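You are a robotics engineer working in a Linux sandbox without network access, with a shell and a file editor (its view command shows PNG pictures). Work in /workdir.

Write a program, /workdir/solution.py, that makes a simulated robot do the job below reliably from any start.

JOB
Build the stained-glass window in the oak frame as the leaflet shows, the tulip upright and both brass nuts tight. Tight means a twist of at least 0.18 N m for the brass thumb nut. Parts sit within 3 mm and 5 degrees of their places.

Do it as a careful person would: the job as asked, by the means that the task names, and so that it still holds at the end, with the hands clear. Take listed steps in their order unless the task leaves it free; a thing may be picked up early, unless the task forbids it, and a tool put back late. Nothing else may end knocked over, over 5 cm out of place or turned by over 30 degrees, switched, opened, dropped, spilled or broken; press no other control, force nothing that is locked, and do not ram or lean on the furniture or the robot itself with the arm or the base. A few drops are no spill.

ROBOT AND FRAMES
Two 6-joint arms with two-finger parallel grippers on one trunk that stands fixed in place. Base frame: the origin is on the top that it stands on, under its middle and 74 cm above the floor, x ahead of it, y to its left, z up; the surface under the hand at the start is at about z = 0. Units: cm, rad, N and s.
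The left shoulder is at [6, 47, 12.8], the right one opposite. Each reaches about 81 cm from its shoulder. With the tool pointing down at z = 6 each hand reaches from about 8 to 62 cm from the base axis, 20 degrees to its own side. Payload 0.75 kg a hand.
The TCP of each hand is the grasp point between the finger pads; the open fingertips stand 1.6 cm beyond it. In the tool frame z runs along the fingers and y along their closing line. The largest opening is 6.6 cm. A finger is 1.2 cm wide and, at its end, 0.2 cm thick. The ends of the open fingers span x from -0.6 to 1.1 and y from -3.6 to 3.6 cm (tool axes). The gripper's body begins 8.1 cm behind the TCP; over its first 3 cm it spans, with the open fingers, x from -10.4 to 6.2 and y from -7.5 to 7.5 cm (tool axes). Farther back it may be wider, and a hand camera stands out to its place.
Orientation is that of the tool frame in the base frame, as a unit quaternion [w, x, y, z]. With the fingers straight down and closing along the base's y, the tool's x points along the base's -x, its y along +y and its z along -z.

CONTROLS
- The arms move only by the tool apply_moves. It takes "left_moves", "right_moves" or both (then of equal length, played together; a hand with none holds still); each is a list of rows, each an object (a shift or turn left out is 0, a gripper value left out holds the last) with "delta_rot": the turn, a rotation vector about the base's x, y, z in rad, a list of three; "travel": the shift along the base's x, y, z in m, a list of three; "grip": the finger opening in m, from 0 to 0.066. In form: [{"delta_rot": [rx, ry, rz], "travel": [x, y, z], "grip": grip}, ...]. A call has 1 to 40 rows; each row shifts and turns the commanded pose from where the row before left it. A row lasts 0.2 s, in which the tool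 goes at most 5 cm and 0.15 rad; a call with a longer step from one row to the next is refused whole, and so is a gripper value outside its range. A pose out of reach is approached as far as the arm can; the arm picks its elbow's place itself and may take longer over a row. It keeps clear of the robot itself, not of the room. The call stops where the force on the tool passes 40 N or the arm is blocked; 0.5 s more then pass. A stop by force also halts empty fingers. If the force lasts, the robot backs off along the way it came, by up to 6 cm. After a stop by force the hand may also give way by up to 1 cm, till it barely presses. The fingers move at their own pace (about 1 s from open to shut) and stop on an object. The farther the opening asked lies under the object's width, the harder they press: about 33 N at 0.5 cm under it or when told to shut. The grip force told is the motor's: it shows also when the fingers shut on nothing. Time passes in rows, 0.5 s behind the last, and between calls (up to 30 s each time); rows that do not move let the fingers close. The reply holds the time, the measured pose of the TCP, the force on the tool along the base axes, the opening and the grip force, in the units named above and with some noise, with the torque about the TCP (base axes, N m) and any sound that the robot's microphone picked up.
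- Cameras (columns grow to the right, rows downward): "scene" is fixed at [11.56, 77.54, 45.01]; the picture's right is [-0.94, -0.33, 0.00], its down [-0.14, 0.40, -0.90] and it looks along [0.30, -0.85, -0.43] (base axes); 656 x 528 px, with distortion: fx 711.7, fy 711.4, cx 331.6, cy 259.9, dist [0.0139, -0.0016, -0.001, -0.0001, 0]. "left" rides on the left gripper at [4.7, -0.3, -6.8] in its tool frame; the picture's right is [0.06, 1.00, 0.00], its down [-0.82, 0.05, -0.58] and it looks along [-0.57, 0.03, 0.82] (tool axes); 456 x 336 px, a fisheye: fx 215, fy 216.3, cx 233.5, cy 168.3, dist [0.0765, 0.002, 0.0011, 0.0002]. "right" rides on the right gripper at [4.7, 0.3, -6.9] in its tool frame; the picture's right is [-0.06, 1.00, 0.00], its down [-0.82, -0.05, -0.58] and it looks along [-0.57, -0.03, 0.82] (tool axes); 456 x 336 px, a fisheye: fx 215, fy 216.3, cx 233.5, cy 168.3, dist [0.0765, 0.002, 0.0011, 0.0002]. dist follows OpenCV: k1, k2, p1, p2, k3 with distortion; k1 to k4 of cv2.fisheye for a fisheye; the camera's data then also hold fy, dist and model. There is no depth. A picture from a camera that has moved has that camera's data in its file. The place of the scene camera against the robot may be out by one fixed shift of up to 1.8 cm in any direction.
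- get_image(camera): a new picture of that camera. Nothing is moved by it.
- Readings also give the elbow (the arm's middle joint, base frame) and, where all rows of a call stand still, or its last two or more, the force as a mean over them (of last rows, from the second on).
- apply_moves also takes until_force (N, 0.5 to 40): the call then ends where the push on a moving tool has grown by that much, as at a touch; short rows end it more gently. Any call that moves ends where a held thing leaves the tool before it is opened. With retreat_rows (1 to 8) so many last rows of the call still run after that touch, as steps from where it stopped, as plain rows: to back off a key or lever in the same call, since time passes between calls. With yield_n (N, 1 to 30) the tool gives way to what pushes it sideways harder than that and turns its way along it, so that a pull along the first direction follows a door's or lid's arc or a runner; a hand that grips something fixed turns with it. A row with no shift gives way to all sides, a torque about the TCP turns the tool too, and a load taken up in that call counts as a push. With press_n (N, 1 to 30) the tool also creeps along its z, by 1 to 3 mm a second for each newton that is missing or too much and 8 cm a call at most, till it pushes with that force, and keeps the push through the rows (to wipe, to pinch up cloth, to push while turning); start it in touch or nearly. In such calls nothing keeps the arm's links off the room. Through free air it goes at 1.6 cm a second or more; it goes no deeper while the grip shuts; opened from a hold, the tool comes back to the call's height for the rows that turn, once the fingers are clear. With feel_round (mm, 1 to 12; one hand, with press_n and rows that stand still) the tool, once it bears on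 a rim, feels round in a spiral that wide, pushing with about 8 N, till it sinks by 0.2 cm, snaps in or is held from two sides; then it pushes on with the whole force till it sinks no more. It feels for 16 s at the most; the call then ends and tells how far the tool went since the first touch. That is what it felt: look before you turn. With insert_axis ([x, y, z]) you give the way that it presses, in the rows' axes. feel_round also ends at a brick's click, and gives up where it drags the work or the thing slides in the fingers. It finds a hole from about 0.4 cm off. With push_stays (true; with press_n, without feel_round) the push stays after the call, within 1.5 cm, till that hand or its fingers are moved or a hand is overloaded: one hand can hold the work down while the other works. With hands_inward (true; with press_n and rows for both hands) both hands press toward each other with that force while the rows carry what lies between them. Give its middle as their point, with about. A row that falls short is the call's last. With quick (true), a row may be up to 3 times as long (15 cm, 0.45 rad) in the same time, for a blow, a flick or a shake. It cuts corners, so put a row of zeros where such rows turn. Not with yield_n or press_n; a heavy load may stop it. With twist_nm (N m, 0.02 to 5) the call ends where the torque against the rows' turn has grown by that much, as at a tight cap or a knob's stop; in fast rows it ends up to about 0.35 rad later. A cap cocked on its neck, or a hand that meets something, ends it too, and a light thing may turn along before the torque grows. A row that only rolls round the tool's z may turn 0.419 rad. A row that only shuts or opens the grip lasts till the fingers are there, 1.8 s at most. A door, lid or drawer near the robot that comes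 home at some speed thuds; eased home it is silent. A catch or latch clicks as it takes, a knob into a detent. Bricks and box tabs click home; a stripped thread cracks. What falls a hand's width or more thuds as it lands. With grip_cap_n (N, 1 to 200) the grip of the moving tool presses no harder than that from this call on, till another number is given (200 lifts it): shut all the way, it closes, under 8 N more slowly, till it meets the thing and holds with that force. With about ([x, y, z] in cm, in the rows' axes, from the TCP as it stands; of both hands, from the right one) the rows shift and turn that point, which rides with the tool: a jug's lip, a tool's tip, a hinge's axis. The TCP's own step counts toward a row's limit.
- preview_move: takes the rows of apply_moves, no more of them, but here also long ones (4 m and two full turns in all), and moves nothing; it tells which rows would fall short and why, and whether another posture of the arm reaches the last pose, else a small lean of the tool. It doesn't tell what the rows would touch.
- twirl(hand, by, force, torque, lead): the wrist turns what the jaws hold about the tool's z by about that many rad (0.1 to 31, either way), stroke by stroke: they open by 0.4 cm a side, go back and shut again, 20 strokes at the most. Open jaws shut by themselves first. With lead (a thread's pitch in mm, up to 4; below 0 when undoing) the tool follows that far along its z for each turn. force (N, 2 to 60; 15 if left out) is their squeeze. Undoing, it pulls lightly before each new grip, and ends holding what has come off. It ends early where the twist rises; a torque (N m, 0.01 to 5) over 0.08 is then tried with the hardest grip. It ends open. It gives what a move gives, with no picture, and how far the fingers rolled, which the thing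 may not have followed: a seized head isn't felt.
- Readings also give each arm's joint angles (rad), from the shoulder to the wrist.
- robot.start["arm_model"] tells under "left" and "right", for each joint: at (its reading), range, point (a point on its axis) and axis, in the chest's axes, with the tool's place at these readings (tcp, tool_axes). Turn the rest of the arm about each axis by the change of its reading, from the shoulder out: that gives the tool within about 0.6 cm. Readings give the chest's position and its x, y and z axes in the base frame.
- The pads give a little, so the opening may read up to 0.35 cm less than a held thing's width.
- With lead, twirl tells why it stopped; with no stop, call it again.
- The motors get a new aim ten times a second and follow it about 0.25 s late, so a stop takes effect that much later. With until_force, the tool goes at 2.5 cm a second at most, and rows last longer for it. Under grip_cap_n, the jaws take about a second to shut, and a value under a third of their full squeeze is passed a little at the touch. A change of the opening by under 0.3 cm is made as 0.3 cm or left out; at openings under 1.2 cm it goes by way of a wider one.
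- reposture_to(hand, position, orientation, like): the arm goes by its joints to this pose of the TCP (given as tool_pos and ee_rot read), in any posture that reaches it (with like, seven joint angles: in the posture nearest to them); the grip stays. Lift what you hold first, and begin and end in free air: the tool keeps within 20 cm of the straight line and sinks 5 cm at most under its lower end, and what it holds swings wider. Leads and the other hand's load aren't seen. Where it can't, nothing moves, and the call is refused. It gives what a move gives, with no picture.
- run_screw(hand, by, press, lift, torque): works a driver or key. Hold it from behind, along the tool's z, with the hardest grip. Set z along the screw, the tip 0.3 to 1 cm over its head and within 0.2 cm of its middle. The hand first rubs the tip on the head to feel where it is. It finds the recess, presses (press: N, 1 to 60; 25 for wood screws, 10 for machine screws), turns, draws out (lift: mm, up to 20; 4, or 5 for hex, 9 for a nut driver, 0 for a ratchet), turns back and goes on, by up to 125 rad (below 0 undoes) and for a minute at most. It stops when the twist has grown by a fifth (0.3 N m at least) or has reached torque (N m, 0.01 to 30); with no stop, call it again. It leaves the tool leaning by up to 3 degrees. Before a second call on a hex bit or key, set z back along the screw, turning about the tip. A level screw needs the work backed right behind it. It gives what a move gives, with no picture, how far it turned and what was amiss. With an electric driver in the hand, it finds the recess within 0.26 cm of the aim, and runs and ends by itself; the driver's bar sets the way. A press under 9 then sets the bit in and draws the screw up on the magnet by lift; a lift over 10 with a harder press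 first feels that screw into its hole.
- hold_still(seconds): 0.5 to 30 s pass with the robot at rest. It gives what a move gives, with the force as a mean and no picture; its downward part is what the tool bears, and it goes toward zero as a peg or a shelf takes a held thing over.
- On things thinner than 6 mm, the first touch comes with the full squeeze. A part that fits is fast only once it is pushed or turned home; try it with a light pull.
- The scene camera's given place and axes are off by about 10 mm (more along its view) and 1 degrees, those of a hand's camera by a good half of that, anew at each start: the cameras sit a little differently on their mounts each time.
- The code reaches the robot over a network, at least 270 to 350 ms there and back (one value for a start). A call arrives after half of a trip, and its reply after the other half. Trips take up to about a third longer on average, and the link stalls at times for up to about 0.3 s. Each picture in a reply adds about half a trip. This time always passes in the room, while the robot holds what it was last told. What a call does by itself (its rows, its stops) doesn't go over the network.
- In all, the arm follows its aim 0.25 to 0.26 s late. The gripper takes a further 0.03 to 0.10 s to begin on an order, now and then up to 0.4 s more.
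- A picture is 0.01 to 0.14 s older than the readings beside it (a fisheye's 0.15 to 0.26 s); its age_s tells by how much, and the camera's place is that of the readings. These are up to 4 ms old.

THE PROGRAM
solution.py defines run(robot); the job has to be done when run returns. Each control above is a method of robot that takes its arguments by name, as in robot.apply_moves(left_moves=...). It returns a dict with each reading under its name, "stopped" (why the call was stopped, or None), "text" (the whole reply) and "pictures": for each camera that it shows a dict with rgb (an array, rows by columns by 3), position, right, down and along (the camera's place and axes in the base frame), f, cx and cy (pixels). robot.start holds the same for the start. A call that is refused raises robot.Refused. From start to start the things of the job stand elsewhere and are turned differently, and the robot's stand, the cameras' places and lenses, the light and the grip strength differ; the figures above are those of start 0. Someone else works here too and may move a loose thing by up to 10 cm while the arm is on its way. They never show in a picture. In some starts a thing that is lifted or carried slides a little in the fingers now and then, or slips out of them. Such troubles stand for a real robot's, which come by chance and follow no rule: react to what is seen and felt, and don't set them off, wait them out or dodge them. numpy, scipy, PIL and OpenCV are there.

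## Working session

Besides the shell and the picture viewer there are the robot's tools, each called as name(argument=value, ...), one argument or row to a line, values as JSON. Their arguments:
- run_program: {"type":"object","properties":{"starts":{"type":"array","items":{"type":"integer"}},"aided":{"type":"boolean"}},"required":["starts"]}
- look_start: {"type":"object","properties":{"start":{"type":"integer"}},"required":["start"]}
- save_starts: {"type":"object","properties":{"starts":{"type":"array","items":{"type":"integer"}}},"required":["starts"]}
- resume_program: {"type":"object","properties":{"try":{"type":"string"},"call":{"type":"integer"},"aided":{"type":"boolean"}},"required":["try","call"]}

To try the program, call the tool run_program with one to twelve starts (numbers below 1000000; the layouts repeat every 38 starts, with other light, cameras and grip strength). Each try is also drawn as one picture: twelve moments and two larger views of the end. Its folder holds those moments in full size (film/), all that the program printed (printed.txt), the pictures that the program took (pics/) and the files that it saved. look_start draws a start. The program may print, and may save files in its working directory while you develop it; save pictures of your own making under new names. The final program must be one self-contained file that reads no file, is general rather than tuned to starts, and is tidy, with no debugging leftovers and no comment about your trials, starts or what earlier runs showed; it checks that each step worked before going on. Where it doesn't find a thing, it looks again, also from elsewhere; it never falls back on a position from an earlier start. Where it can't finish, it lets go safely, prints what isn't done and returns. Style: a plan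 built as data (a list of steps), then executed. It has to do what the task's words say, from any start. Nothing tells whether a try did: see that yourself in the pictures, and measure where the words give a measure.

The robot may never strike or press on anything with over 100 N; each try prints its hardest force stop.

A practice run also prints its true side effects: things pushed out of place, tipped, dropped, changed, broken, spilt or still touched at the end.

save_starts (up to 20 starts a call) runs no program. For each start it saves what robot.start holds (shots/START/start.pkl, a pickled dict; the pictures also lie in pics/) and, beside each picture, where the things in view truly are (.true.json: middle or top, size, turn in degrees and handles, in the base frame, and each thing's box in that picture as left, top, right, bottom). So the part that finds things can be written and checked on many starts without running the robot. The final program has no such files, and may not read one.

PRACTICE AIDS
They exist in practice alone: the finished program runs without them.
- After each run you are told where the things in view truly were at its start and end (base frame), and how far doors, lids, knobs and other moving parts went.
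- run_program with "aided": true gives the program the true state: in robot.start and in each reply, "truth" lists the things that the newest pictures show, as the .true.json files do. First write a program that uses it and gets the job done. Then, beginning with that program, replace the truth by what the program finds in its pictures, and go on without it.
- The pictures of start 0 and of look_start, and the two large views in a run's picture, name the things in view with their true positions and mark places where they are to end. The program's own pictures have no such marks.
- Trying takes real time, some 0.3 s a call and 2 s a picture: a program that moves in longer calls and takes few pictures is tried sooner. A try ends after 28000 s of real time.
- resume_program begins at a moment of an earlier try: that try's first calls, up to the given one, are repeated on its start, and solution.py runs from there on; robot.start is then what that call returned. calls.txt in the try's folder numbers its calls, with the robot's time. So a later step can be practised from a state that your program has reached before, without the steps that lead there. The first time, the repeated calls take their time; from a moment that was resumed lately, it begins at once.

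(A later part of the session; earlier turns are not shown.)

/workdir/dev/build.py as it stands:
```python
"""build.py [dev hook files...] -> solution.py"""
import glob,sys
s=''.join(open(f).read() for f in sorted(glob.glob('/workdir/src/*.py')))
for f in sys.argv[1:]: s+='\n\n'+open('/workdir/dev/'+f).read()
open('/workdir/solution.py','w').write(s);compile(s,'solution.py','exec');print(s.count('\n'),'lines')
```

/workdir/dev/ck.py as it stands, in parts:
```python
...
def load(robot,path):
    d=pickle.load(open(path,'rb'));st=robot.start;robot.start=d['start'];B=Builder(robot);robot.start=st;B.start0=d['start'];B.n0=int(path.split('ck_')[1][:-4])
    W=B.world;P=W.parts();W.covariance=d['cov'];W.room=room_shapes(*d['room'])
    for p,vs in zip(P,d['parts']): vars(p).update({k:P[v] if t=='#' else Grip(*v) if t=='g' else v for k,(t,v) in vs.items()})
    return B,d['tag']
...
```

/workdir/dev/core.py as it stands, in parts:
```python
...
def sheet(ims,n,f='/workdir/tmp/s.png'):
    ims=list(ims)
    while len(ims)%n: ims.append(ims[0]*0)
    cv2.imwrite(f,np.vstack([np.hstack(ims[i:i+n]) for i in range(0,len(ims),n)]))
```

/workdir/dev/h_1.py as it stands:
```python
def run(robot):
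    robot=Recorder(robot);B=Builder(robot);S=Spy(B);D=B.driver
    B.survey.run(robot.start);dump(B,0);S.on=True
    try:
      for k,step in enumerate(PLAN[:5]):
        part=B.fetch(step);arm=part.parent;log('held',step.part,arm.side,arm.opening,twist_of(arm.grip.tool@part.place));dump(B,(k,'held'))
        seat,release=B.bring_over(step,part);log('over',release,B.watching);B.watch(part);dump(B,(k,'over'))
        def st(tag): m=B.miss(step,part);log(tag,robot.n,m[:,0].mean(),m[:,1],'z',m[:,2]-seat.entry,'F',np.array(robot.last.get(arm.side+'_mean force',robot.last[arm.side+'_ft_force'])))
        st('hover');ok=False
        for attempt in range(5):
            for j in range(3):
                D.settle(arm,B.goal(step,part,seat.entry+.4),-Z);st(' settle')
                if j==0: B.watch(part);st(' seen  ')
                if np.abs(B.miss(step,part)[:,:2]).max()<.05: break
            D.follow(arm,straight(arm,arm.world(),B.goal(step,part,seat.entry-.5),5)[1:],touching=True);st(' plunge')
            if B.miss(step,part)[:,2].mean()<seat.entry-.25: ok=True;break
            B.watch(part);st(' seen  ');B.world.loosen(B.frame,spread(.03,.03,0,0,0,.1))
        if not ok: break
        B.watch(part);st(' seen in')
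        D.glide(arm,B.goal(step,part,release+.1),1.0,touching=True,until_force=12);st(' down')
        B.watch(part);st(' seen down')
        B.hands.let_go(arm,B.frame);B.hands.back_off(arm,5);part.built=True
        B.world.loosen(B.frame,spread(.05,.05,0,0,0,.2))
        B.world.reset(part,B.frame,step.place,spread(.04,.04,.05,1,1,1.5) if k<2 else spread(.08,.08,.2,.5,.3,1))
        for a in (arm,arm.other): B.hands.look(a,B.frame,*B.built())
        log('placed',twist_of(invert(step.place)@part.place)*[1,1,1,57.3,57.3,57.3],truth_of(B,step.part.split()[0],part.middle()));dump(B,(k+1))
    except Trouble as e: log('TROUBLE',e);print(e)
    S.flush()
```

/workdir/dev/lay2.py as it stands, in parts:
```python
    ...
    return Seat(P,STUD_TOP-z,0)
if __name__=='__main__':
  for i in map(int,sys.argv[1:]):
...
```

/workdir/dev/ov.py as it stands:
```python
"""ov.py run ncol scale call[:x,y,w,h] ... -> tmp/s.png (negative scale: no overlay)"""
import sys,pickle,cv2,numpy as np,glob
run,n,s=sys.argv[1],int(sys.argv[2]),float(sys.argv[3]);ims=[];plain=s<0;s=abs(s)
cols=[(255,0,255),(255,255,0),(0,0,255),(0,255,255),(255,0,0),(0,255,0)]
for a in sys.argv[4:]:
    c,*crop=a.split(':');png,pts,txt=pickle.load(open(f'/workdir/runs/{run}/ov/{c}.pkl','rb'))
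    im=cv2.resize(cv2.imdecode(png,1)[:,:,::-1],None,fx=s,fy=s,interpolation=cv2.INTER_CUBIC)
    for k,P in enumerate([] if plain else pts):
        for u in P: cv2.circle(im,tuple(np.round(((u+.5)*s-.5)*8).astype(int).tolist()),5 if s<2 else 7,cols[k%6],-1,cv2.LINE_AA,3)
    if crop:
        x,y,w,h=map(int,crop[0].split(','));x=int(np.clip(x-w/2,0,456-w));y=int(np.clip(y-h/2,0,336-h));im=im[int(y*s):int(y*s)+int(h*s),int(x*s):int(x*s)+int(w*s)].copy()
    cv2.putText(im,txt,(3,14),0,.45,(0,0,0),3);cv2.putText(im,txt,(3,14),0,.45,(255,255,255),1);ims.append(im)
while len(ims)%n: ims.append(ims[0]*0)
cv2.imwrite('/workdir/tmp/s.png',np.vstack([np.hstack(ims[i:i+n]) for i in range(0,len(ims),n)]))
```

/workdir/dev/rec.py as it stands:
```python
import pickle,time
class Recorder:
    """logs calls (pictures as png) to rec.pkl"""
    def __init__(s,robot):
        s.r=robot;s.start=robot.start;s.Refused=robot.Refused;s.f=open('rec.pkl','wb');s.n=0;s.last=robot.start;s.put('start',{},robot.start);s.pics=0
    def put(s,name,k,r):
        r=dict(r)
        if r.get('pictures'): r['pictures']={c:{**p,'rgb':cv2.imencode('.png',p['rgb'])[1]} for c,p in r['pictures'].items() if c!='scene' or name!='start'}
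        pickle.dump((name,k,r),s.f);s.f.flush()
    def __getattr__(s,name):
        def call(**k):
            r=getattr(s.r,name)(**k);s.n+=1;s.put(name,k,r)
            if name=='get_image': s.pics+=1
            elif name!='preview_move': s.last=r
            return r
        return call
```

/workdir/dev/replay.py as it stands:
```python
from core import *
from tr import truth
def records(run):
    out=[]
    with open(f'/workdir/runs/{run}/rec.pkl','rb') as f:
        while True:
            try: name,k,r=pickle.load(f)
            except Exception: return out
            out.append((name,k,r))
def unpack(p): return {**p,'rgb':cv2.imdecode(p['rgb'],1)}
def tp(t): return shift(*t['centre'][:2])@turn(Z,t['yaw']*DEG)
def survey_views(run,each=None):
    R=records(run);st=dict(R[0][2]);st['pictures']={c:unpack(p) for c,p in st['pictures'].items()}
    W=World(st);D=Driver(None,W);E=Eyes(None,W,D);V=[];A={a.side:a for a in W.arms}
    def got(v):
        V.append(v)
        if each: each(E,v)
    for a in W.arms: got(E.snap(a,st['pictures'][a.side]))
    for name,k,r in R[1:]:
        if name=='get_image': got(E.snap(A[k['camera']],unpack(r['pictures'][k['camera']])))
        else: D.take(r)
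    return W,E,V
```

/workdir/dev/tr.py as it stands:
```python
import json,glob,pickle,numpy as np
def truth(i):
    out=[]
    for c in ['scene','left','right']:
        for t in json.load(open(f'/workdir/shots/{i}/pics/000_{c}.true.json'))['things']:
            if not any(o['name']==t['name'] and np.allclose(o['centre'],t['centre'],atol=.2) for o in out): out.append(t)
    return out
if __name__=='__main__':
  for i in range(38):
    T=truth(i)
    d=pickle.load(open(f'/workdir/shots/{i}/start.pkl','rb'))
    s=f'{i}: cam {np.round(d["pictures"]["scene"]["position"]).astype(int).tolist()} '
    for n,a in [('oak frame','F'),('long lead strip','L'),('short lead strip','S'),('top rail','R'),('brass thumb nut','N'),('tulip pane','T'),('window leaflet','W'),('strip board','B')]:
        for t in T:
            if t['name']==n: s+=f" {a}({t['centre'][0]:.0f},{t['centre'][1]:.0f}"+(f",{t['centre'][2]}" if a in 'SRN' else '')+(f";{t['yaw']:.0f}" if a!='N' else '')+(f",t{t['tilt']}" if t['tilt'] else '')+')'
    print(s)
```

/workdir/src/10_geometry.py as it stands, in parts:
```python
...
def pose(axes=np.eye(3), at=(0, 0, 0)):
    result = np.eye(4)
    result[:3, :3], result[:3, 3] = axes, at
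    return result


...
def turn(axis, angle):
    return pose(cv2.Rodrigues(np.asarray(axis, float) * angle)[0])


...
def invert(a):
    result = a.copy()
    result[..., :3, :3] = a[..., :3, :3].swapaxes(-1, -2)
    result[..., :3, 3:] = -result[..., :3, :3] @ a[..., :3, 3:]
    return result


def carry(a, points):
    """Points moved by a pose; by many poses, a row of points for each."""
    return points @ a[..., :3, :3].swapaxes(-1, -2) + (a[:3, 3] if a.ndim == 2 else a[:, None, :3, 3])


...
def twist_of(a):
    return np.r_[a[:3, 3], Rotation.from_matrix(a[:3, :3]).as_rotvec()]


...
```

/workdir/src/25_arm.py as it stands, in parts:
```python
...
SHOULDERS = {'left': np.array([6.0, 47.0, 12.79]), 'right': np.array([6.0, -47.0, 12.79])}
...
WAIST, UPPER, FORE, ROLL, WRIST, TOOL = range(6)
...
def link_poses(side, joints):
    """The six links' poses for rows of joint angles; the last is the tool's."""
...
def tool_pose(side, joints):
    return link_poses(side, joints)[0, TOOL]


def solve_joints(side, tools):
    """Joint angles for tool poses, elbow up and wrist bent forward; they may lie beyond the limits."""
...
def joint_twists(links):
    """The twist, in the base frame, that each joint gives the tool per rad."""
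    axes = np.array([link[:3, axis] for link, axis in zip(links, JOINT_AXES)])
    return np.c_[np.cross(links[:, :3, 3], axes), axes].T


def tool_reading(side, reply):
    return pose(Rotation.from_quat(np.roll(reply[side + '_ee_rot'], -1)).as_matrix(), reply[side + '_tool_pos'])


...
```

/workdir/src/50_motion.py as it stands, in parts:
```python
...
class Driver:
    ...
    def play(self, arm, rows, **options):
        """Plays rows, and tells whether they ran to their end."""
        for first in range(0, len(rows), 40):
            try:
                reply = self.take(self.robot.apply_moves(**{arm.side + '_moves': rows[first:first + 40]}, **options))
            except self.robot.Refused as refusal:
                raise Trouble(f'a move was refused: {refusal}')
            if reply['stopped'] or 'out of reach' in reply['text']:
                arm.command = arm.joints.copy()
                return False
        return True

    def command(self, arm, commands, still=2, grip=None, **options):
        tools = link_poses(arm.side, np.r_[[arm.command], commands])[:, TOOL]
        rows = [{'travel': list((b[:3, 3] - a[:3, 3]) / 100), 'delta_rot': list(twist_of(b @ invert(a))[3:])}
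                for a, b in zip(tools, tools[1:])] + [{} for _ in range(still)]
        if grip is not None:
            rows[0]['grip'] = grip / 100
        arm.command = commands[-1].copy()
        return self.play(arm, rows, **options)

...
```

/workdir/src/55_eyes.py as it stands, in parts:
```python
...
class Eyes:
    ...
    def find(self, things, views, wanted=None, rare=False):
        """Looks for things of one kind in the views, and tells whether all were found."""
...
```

```bash
cd /workdir/runs; cut -c1-170 011_start0/log.txt | head -150
```

```text
CK 24 0 t=78 cpu=20
  pic 24 r  oa0.79 pa0.38 pa0.81 st0.49 st0.77 to0.71 to0.64 to0.57 sh0.77 sh0.76 sh0.68
  pic 28 r  st0.93 lo0.88
  pic 30 r  st0.92 lo0.83
held long strip right 1.16 [-0.11  0.16  0.15  0.    0.01  0.  ]
CK 35 (0, 'held') t=119 cpu=21
  pic 35 r  lo0.86
over 0.0 True
  pic 40 r  lo0.88
CK 41 (0, 'over') t=139 cpu=22
hover 41 -0.18 [-0.22 -0.22] z [1.71 1.69] F [-0.23 -0.77  0.56]
  pic 41 l  oa0.71 lo0.62
 settle 42 -0.06 [-0.11 -0.11] z [0.43 0.43] F [0.58 0.55 1.36]
  pic 43 r  lo0.89
 seen   44 -0.11 [-0.09 -0.09] z [0.47 0.47] F [0.58 0.55 1.36]
  pic 44 l  oa0.72 lo0.62
 settle 45 -0.12 [0.11 0.11] z [0.28 0.28] F [0.29 1.18 1.15]
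 settle 46 0.0 [-0.07 -0.07] z [0.37 0.37] F [-0.49 -0.32  1.04]
 plunge 47 0.05 [-0.08 -0.08] z [-0.3 -0.3] F [0.43 1.14 1.39]
  pic 48 r  lo0.88
 seen in 49 -0.01 [-0.03 -0.02] z [-0.22 -0.22] F [0.43 1.14 1.39]
  pic 49 l  oa0.73 lo0.61
 down 50 0.03 [-0.04 -0.03] z [-2.14 -2.14] F [0.92 1.7  1.99]
  pic 51 r  lo0.89
 seen down 52 -0.02 [-0.02 -0.02] z [-2.08 -2.08] F [0.92 1.7  1.99]
  pic 52 l  oa0.73 lo0.61
  pic 55 r  oa0.92 lo0.94
placed [-0.01 -0.   -0.    0.11  0.   -0.23] ([36.7, -3.6, 10.0], -92.0, 0, [0.8, 19.3])
CK 57 1 t=161 cpu=23
  pic 56 l  oa0.74 lo0.65
  pic 62 r  st0.92 lo0.88
  pic 64 r  st0.93 lo0.87
held long strip right 1.16 [-0.02 -0.06 -0.03 -0.01  0.    0.  ]
CK 69 (1, 'held') t=194 cpu=24
  pic 69 r  lo0.87
over 0.0 True
  pic 73 r  lo0.83
CK 74 (1, 'over') t=209 cpu=25
hover 74 0.13 [-0.37 -0.38] z [1.78 1.78] F [-2.18 -6.08 -1.06]
  pic 74 l  oa0.77 lo0.66 lo0.63
 settle 75 0.01 [0.02 0.02] z [-0.01 -0.01] F [0.97 3.03 0.42]
  pic 76 r  lo0.81
 seen   77 -0.07 [0.1 0.1] z [0.09 0.09] F [0.97 3.03 0.42]
  pic 77 l  oa0.75 lo0.69 lo0.74
 settle 78 -0.02 [-0.01 -0.01] z [0.34 0.34] F [-1.15 -5.87 -0.42]
 plunge 79 0.03 [0.06 0.06] z [-0.34 -0.34] F [-0.43  1.3   1.64]
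  pic 80 r  lo0.82
 seen in 81 -0.03 [0.02 0.02] z [-0.26 -0.26] F [-0.43  1.3   1.64]
  pic 81 l  oa0.77 lo0.69 lo0.76
 down 82 0.05 [0.02 0.02] z [-2.   -1.99] F [0.06 1.45 1.63]
  pic 83 r  lo0.82
 seen down 84 -0.02 [0.02 0.02] z [-1.96 -1.95] F [0.06 1.45 1.63]
  pic 84 l  oa0.78 lo0.70 lo0.76
  pic 87 r  oa0.78 lo0.86 lo0.65
placed [ 0.    0.01 -0.01  0.19 -0.   -0.48] ([37.0, 2.8, 10.0], -92.0, 0, [0.8, 19.3])
CK 89 2 t=229 cpu=27
  pic 88 l  oa0.79 lo0.67 lo0.69
  pic 94 l  pa0.87 bl0.68
  pic 96 l  pa0.87 bl0.70
held blue pane left 0.31 [-0.16 -0.02  0.04 -0.    0.    0.  ]
CK 100 (2, 'held') t=258 cpu=29
  pic 100 l  bl0.64
over 9.5 True
  pic 105 l  bl0.65
CK 106 (2, 'over') t=278 cpu=30
hover 106 -0.1 [-0.57 -0.53] z [1.21 1.3 ] F [-3.5   4.62 -2.18]
  pic 106 r  oa0.70 lo0.58 lo0.69 bl0.52
 settle 107 -0.07 [-0.06 -0.08] z [-0.56 -0.48] F [  9.35 -11.04   5.89]
  pic 108 l  bl0.66
 seen   109 -0.07 [-0.04 -0.06] z [-0.59 -0.47] F [  9.35 -11.04   5.89]
  pic 109 r  oa0.70 lo0.63 lo0.65 bl0.54
 settle 110 -0.18 [0.04 0.02] z [0.09 0.09] F [  8.4  -10.89   4.39]
 settle 111 -0.01 [-0.1 -0.1] z [-0.04 -0.02] F [ 10.52 -13.36   5.5 ]
 plunge 112 -0.0 [-0.03 -0.02] z [-0.57 -0.56] F [ 10.37 -13.04   4.7 ]
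  pic 113 l  bl0.72
 seen in 114 -0.03 [-0.04 -0.04] z [-0.58 -0.56] F [ 10.37 -13.04   4.7 ]
  pic 114 r  oa0.71 lo0.58 lo0.64 bl0.54
 down 115 0.35 [0.08 0.1 ] z [-6.37 -6.38] F [  8.61 -10.98   1.76]
  pic 116 l  bl0.45
 seen down 117 0.2 [0.04 0.06] z [-6.4  -6.35] F [  8.61 -10.98   1.76]
  pic 117 r  oa0.72 lo0.56 lo0.38 bl0.69
  pic 120 l  oa0.81 bl0.00 lo0.00 lo0.00
placed [ 0.   -0.   -0.01 -0.01 -0.03  0.24] ([36.7, -6.8, 7.2], -92.0, 0, [3.4, 11.0])
CK 122 3 t=302 cpu=31
  pic 121 r  oa0.69 bl0.72 lo0.56 lo0.76
  STOP 123 None time: 306.4 left_tool_pos: [36.39, -5.84, 27.03] left_ee_rot: [0.255, 0.666, 0.65, -0.261] left_ft_force: [-4.5, 6.8, -3.7] left_wrist_torque: [-0.17, -0.
  pic 130 l  pa0.83 le0.64
  pic 132 l  pa0.82 le0.69
held leaf pane left 0.31 [-0.7   0.14  0.48  0.03  0.1   0.01]
CK 136 (3, 'held') t=342 cpu=33
  pic 136 l  le0.41 le0.46
over 8.0 True
  pic 142 l  le0.41 le0.56
CK 143 (3, 'over') t=372 cpu=34
hover 143 -0.55 [ 0.01 -0.04] z [0.79 0.55] F [-0.38  0.94  0.48]
  pic 143 r  oa0.78 lo0.58 lo0.81 le0.64
 settle 144 -0.31 [-0.17 -0.15] z [0.07 0.07] F [ 7.64 -8.68 10.08]
  pic 145 l  le0.68
 seen   146 -0.39 [-0.12 -0.1 ] z [ 0.06 -0.05] F [ 7.64 -8.68 10.08]
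  pic 146 r  oa0.76 lo0.60 lo0.62 le0.54
 settle 147 0.04 [0.12 0.11] z [0.02 0.07] F [ 7.61 -9.69 10.52]
 settle 148 0.11 [0.05 0.03] z [0.   0.06] F [  8.02 -10.16   9.48]
 plunge 149 -0.03 [0.08 0.1 ] z [0.12 0.05] F [ 6.77 -8.2  11.71]
  pic 150 l  le0.71
 seen   151 0.04 [0.04 0.05] z [0.07 0.03] F [ 6.77 -8.2  11.71]
  pic 151 r  oa0.77 lo0.52 lo0.81 le0.53
 settle 152 0.1 [-0.06 -0.03] z [-0.03  0.06] F [ 7.28 -9.51  6.83]
  pic 153 l  le0.70
 seen   154 0.08 [-0.08 -0.05] z [-0.08  0.02] F [ 7.28 -9.51  6.83]
  pic 154 r  oa0.76 lo0.41 lo0.88 le0.56
 settle 155 -0.05 [-0.06 -0.07] z [-0.48 -0.42] F [  9.28 -11.87   5.43]
 settle 156 -0.14 [-0.03 -0.03] z [0.04 0.05] F [ 10.05 -12.35   5.71]
 plunge 157 0.08 [-0.  0.] z [-0.63 -0.61] F [  9.49 -11.74   5.19]
  pic 158 l  le0.70
 seen in 159 0.05 [-0.02 -0.01] z [-0.62 -0.62] F [  9.49 -11.74   5.19]
  pic 159 r  oa0.75 lo0.43 lo0.85 le0.56
 down 160 0.29 [0.24 0.21] z [-7.66 -7.69] F [ 7.96 -9.48  2.13]
  pic 161 l  le0.40 le0.41
 seen down 162 0.22 [0.24 0.2 ] z [-7.74 -7.77] F [ 7.96 -9.48  2.13]
  pic 162 r  oa0.75 lo0.29 lo0.28 le0.34
  pic 165 l  oa0.80 bl0.00 le0.87 lo0.63 lo0.84
placed [-0.02 -0.01  0.07  0.09 -0.02  0.24] ([36.9, -0.4, 7.2], 88.0, 0, [3.4, 11.0])
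CK 167 4 t=410 cpu=37
  pic 166 r  oa0.76 bl0.66 le0.00 lo0.55 lo0.81
  pic 173 l  pa0.85 bl0.71
  pic 175 l  pa0.85 bl0.61
held blue pane left 0.31 [-0.15 -0.01  0.16 -0.    0.01  0.01]
CK 179 (4, 'held') t=445 cpu=39
  pic 179 l  bl0.65
over 7.5 True
  pic 186 l  bl0.55
CK 187 (4, 'over') t=480 cpu=40
hover 187 0.04 [0.26 0.22] z [0.57 0.84] F [ 0.65  0.01 -0.48]
  pic 187 r  oa0.82 lo0.55 lo0.88 bl0.48
 settle 188 -0.22 [-0.07 -0.07] z [-0.04 -0.01] F [ 7.8  -9.69  7.95]
  pic 189 l  bl0.56
 seen   190 -0.37 [-0.12 -0.15] z [0.02 0.05] F [ 7.8  -9.69  7.95]
  pic 190 r  oa0.79 lo0.21 lo0.81 bl0.47
 settle 191 -0.09 [0.06 0.07] z [-0.01  0.01] F [  8.7  -10.57   8.62]
 settle 192 -0.04 [-0.12 -0.16] z [-0.01  0.03] F [ 7.36 -9.11  5.6 ]
 plunge 193 -0.0 [-0.03 -0.  ] z [-0.01 -0.07] F [ 8.54 -9.    9.34]
  pic 194 l  bl0.61
 seen   195 -0.08 [-0.07 -0.05] z [-0.02 -0.09] F [ 8.54 -9.    9.34]
  pic 195 r  oa0.79 lo0.54 lo0.82 bl0.50
 settle 196 0.1 [-0.02 -0.01] z [0.14 0.18] F [  9.23 -10.79   6.42]
  pic 197 l  bl0.59
 seen   198 0.04 [0.01 0.03] z [0.2  0.23] F [  9.23 -10.79   6.42]
  pic 198 r  oa0.80 lo0.59 lo0.85 bl0.49
 plunge 199 0.09 [-0.05  0.01] z [-0.81 -0.78] F [  9.48 -11.42   5.82]
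  pic 200 l  bl0.61
```

```bash
cd /workdir/runs; grep -v "pic\|CK" 011_start3/log.txt | cut -c1-150 | tail -48; grep -h "SOUND\|STOP\|placed\|^over" 011_start[28]/log.txt | cut -c1-200
```

```text
held long strip right 1.16 [-0.05 -0.14 -0.08  0.01  0.01  0.02]
over 0.0 True
hover 44 -0.34 [-0.06 -0.05] z [1.91 1.87] F [ 3.86  4.23 -0.95]
 settle 45 -0.01 [0.07 0.07] z [0.13 0.12] F [1.64 1.13 0.97]
 seen   47 0.0 [0.04 0.05] z [0.19 0.19] F [1.64 1.13 0.97]
 plunge 48 -0.0 [0.04 0.04] z [-0.43 -0.43] F [0.43 0.08 1.41]
 seen in 50 0.01 [-0.  0.] z [-0.38 -0.38] F [0.43 0.08 1.41]
 down 51 -0.01 [0.06 0.06] z [-2.16 -2.16] F [0.71 0.01 2.59]
 seen down 53 -0.01 [0.01 0.01] z [-2.11 -2.11] F [0.71 0.01 2.59]
placed [ 0.   -0.02  0.   -0.31 -0.05 -0.68] ([24.0, -7.8, 10.0], 80.0, 0, [0.8, 19.3])
held long strip right 1.17 [ 0.01 -0.03 -0.   -0.01 -0.   -0.01]
over 0.0 True
hover 75 -0.24 [-0.17 -0.16] z [1.61 1.57] F [-4.95 -5.52 -1.3 ]
 settle 76 -0.24 [0.06 0.05] z [0.06 0.04] F [3.03 1.89 7.96]
 seen   78 -0.33 [-0.08 -0.09] z [0.06 0.04] F [3.03 1.89 7.96]
 settle 79 0.05 [0.14 0.14] z [0.07 0.06] F [-0.85 -2.02  5.12]
 settle 80 -0.19 [-0.13 -0.13] z [0.07 0.06] F [1.42 0.88 4.84]
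 plunge 81 -0.06 [-0.06 -0.07] z [0.09 0.09] F [ 3.95  2.16 11.51]
 seen   83 -0.28 [-0.37 -0.37] z [0.06 0.04] F [ 3.95  2.16 11.51]
 settle 84 0.13 [0.06 0.07] z [0.3  0.31] F [-1.4  -1.95  0.84]
 seen   86 0.01 [-0.12 -0.11] z [0.24 0.24] F [-1.4  -1.95  0.84]
 settle 87 0.1 [0.16 0.17] z [0.48 0.48] F [0.86 0.35 1.19]
 settle 88 -0.2 [0.08 0.08] z [0.13 0.12] F [7.5  6.25 6.2 ]
 plunge 89 -0.13 [0.14 0.13] z [0.1  0.09] F [-0.75 -3.47  9.45]
 seen   91 -0.23 [-0.02 -0.03] z [0.08 0.08] F [-0.75 -3.47  9.45]
 settle 92 0.2 [0.06 0.06] z [0.58 0.58] F [0.36 0.42 1.08]
 seen   94 0.11 [-0.08 -0.08] z [0.55 0.56] F [0.36 0.42 1.08]
 settle 95 -0.05 [0.21 0.21] z [0.26 0.26] F [-2.54 -3.4  -0.08]
 settle 96 -0.01 [0.06 0.06] z [0.38 0.38] F [0.54 0.48 0.91]
 plunge 97 -0.0 [0.02 0.01] z [0.1 0.1] F [2.55 1.8  8.23]
 seen   99 -0.06 [-0.11 -0.12] z [0.09 0.09] F [2.55 1.8  8.23]
 settle 100 -0.01 [0.13 0.13] z [0.32 0.32] F [-1.91 -2.4   0.06]
 seen   102 -0.13 [0.02 0.03] z [0.3 0.3] F [-1.91 -2.4   0.06]
 settle 103 0.01 [0.04 0.04] z [0.55 0.56] F [ 0.56 -0.05  1.17]
 plunge 104 -0.01 [0.01 0.  ] z [0.14 0.14] F [3.02 1.59 9.56]
 seen   106 -0.08 [-0.12 -0.12] z [0.12 0.12] F [3.02 1.59 9.56]
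 settle 107 0.03 [-0.12 -0.12] z [0.3 0.3] F [1.66 1.65 0.88]
 seen   109 -0.05 [-0.21 -0.21] z [0.22 0.22] F [1.66 1.65 0.88]
 settle 110 -0.12 [0.04 0.04] z [0.13 0.12] F [3.26 3.54 2.45]
 settle 111 0.03 [-0.03 -0.03] z [0.33 0.34] F [-0.39 -0.72 -0.35]
 plunge 112 0.01 [-0.02 -0.02] z [0.13 0.13] F [2.69 2.27 7.51]
 seen   114 -0.07 [-0.18 -0.18] z [0.11 0.11] F [2.69 2.27 7.51]
over 0.0 True
placed [-0.02 -0.01 -0.01  0.11  0.09 -1.32] ([39.1, -1.8, 10.0], -59.0, 0, [0.8, 19.3])
over 0.0 True
placed [-0.   -0.   -0.    0.43  0.18  0.51] ([35.7, 3.7, 10.0], -58.0, 0, [0.8, 19.3])
over 9.5 True
placed [-0.02 -0.03 -0.02 -0.1  -0.03  0.53] ([40.7, -4.5, 7.2], -58.0, 0, [3.4, 11.0])
over 4.0 True
placed [ 0.06 -0.02 -0.34  0.14  0.07 -0.01] ([37.4, 1.0, 7.2], -59.0, 0, [3.4, 11.0])
over 6.5 True
placed [0. 0. 0. 0. 0. 0.] ([34.0, 6.5, 7.2], -59.0, 0, [3.4, 11.0])
over 0.0 True
placed [-0.01 -0.01  0.02 -0.39 -0.06  1.17] ([27.7, -1.7, 10.0], 59.0, 0, [0.8, 19.3])
over 0.0 True
placed [-0.01  0.    0.01 -0.2  -0.02 -0.37] ([31.1, 3.8, 10.0], 60.0, 0, [0.8, 19.3])
  STOP 134 None time: 346.6 left_tool_pos: [23.12, 0.6, 33.16] left_ee_rot: [0.02, 0.778, 0.587, -0.223] left_ft_force: [0.5, 0.5, 1.4] left_wrist_torque: [0.15, -0.01, 0.0] left_grip_width: 0.29 left
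over 4.0 False
  STOP 144 stopped in row 3 (left hand): the force on the tool changed by as much as was asked; the commanded pose now lies on the row's line, as far along as the tool got time: 365.4 left_tool_pos: [
placed [-0.03 -0.01  0.01 -0.11 -0.03 -0.1 ] ([26.1, -4.4, 7.2], 59.0, 0, [3.4, 11.0])
over 4.0 False
placed [-0.02  0.03  0.08  0.02 -0.02 -0.75] ([29.4, 1.0, 7.2], 58.0, 0, [3.4, 11.0])
  STOP 196 None time: 486.6 left_tool_pos: [33.81, 10.7, 39.4] left_ee_rot: [0.15, 0.71, 0.688, -0.014] left_ft_force: [-2.4, 2.5, -1.7] left_wrist_torque: [-0.1, -0.03, -0.01] left_grip_width: 0.29 l
over 5.0 False
placed [-0.01 -0.    0.06  0.01 -0.02 -0.28] ([32.7, 6.5, 7.2], 59.0, 0, [3.4, 11.0])
```

```bash
cd /workdir/dev
cat > id1.py <<'E'
from replay import *
import glob
def series(run):
    R=records(run);out={h:[] for h in SHOULDERS};C={h:tool_reading(h,R[0][2]) for h in SHOULDERS};ok={h:True for h in C};seg={h:0 for h in C}
    prev={h:solve_joints(h,C[h]) for h in C}
    for n,(name,k,r) in enumerate(R):
        if name!='apply_moves': continue
        for h in C:
            if h+'_moves' not in k: continue
            path=[solve_joints(h,C[h])]
            for row in k[h+'_moves']:
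                C[h]=pose(turn(np.array(row.get('delta_rot',[0,0,0.])),1.)[:3,:3]@C[h][:3,:3],C[h][:3,3]+100*np.array(row.get('travel',[0,0,0.])));path.append(solve_joints(h,C[h]))
            q=solve_joints(h,tool_reading(h,r))
            if r['stopped'] or 'out of reach' in r['text']: ok[h]=False
            if ok[h]: out[h].append(dict(n=n,path=np.array(path),q=q,q0=prev[h],F=np.array(r.get(h+'_mean force',r[h+'_ft_force'])),M=np.array(r[h+'_wrist_torque']),until='until_force' in k))
            prev[h]=q
    return out
def plot(panels,f='/workdir/tmp/s.png',n=3,w=440,hh=300):
    ims=[]
    for title,x,y,c in panels:
        im=np.full((hh,w,3),255,np.uint8);x0,x1=np.min(x),np.max(x)+1e-9;y0,y1=np.percentile(y,[.5,99.5]);y1+=1e-9
        for a,b,k in zip(x,y,c): cv2.circle(im,(int(20+(a-x0)/(x1-x0)*(w-30)),int(hh-20-(b-y0)/(y1-y0)*(hh-45))),2,[(200,0,0),(0,0,220),(0,160,0),(150,150,150),(200,0,200),(0,160,200)][int(k)%6],-1)
        cv2.putText(im,'%s x[%.2f,%.2f] y[%.1f,%.1f]'%(title,x0,x1,y0,y1),(4,14),0,.45,(0,0,0));cv2.rectangle(im,(0,0),(w-1,hh-1),(0,0,0));ims.append(im)
    sheet(ims,n,f)
def lever(h,q):
    "gravity torque of a rough mass model, per joint (N m)"
    L=link_poses(h,q)[0];T=joint_twists(L);tau=np.zeros(6)
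    for link,c,m in((UPPER,(1,0,17),.9),(FORE,(0,0,15),.8),(TOOL,(-1,0,-12),.9)):
        p=carry(L[link],np.array(c,float));tau[:link+1]+=(m*9.81*(T[:3].T+np.cross(T[3:].T,p))[:,2]/100)[:link+1]
    return tau
def lastdir(path,band=.012):
    d=np.zeros(6)
    for j in range(6):
        back=path[-1,j]-path[::-1,j];k=np.flatnonzero(np.abs(back)>band*[1,3,2,1.5,1.5,1.5][j])
        if len(k) and (np.sign(back[k[0]])*back[:k[0]]>-.002).all(): d[j]=np.sign(back[k[0]])
    return d
if __name__=='__main__':
    run=sys.argv[1];S=series(run);P=[]
    for h in sys.argv[2:]:
        s=S[h];print(h,len(s));E=np.array([e['path'][-1]-e['q'] for e in s])*1e3;G=np.array([lever(h,e['q']) for e in s]);Dd=np.array([lastdir(e['path']) for e in s])
        for j in range(6): P.append((f'{h} j{j}',G[:,j] if j in(1,2,3,4) else np.arange(len(s)),E[:,j],np.where(Dd[:,j]>0,1,np.where(Dd[:,j]<0,0,3))))
    plot(P)
E
python3 id1.py 011_start2 left right; python3 - <<'E'
from replay import *
for run,n in (('011_start0',123),('011_start8',134),('011_start8',196)):
    t=records(run)[n][2]['text'];i=t.find('out of reach');print(t[max(0,i-60):i+330].replace('\n',' '))
E
```

```text
left 58
right 53
time: 318.6 left_tool_pos: [36.36, -5.86, 27.04] left_ee_rot: [0.253, 0.667, 0.651, -0.26] left_ft_force: [-7.0, 9.4, -5.0] left_mean force: [-6.58, 8.08, -4.01] left_wrist_torque: [-0.16, -0.13, 0.06] left_grip_width: 2.38 left_grip_force: 0.1 left_joint angles: [0.908, 0.543, 0.0, 0.817, 0.478, 1.206, -0.724] left_elbow: [18.
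time: 350.7 left_tool_pos: [25.46, -5.47, 27.05] left_ee_rot: [0.108, 0.836, 0.482, -0.24] left_ft_force: [7.4, -8.9, 3.6] left_mean force: [6.73, -9.34, 4.42] left_wrist_torque: [0.27, 0.12, -0.06] left_grip_width: 0.29 left_grip_force: 32.7 left_joint angles: [1.051, 0.679, 0.0, 0.487, 0.487, 1.721, -0.911] left_elbow: [17.69
time: 494.5 left_tool_pos: [32.26, 6.22, 27.19] left_ee_rot: [0.015, 0.867, 0.499, -0.015] left_ft_force: [7.9, -11.6, 5.2] left_mean force: [7.96, -11.91, 6.13] left_wrist_torque: [0.19, 0.03, 0.03] left_grip_width: 0.29 left_grip_force: 32.9 left_joint angles: [0.984, 0.525, 0.0, 0.656, 0.033, 1.932, -1.1] left_elbow: [17.18,
```

View /workdir/tmp/s.png

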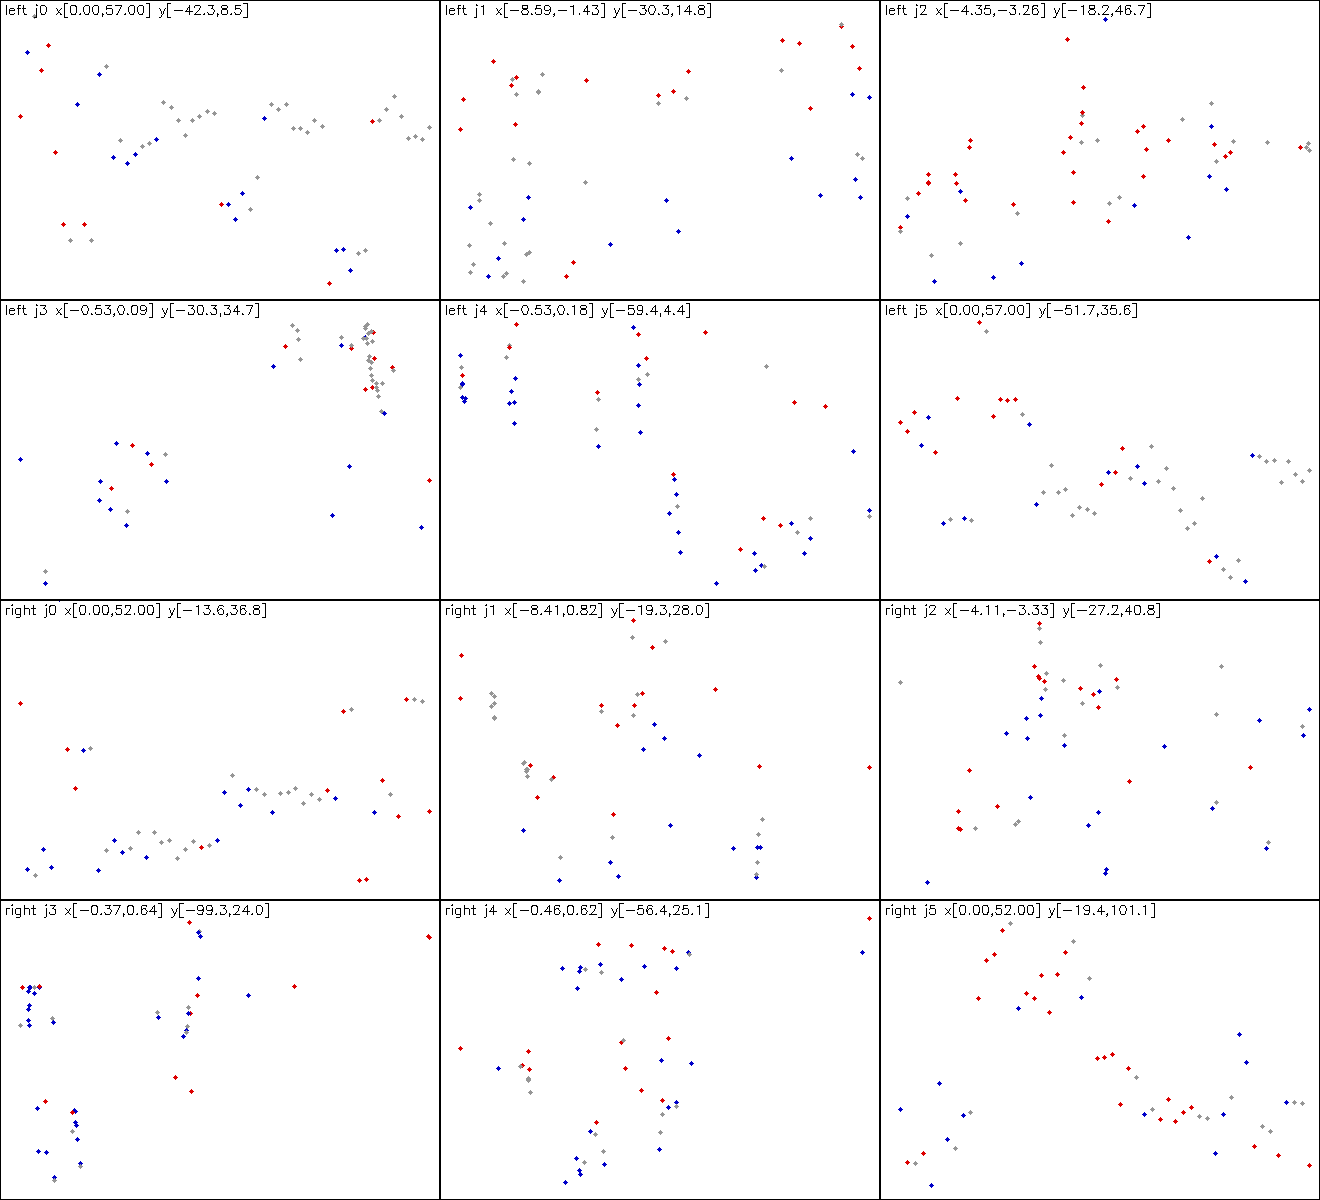

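```bash
cd /workdir/dev; cat > id2.py <<'E'
from id1 import *
run=sys.argv[1];S=series(run);P=[]
ck=pickle.load(open(sorted(glob.glob(f'/workdir/runs/{run}/ck_*.pkl'),key=lambda f:int(f.split('ck_')[1][:-4]))[-1],'rb'))
off={p['side'][1]:p['offsets'][1] for p in ck['parts'] if 'side' in p};print({h:o*1e3 for h,o in off.items()})
for h in ('left','right'):
    s=S[h];C=[tool_pose(h,e['path'][-1]) for e in s]
    for nm,o in (('read',0),('true',off[h])):
        T=[tool_pose(h,e['q']+o) for e in s];d=np.array([np.r_[(c[:3,3]-t[:3,3])*10,twist_of(c@invert(t))[3:]*1e3] for c,t in zip(C,T)]);dl=np.array([twist_of(invert(t)@c)[3:]*1e3 for c,t in zip(C,T)])
        n=np.tile([e['n'] for e in s],3);k=np.repeat([1,2,0],len(s))
        P+=[(f'{h} {nm} pos mm',n,d[:,:3].T.ravel(),k),(f'{h} {nm} rot base',n,d[:,3:].T.ravel(),k),(f'{h} {nm} rot tool',n,dl.T.ravel(),k)]
plot(P,hh=240)
E
python3 id2.py 011_start2;python3 - <<'E'
from replay import *
for run,n in (('011_start0',123),('011_start8',134),('011_start8',196)):
  for m in (n-1,n,n+1):
    t=records(run)[m][2]['text'];i=t.find('out of reach')
    if i>0: print(m,t[max(0,i-20):i+330].replace('\n',' '))
E
```

```text
{'left': array([ 20.  ,  -7.44,   4.46, -34.11,  19.63, -34.55]), 'right': array([  0.44,  -2.78,   5.97,  11.13, -15.41,  37.79])}
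```

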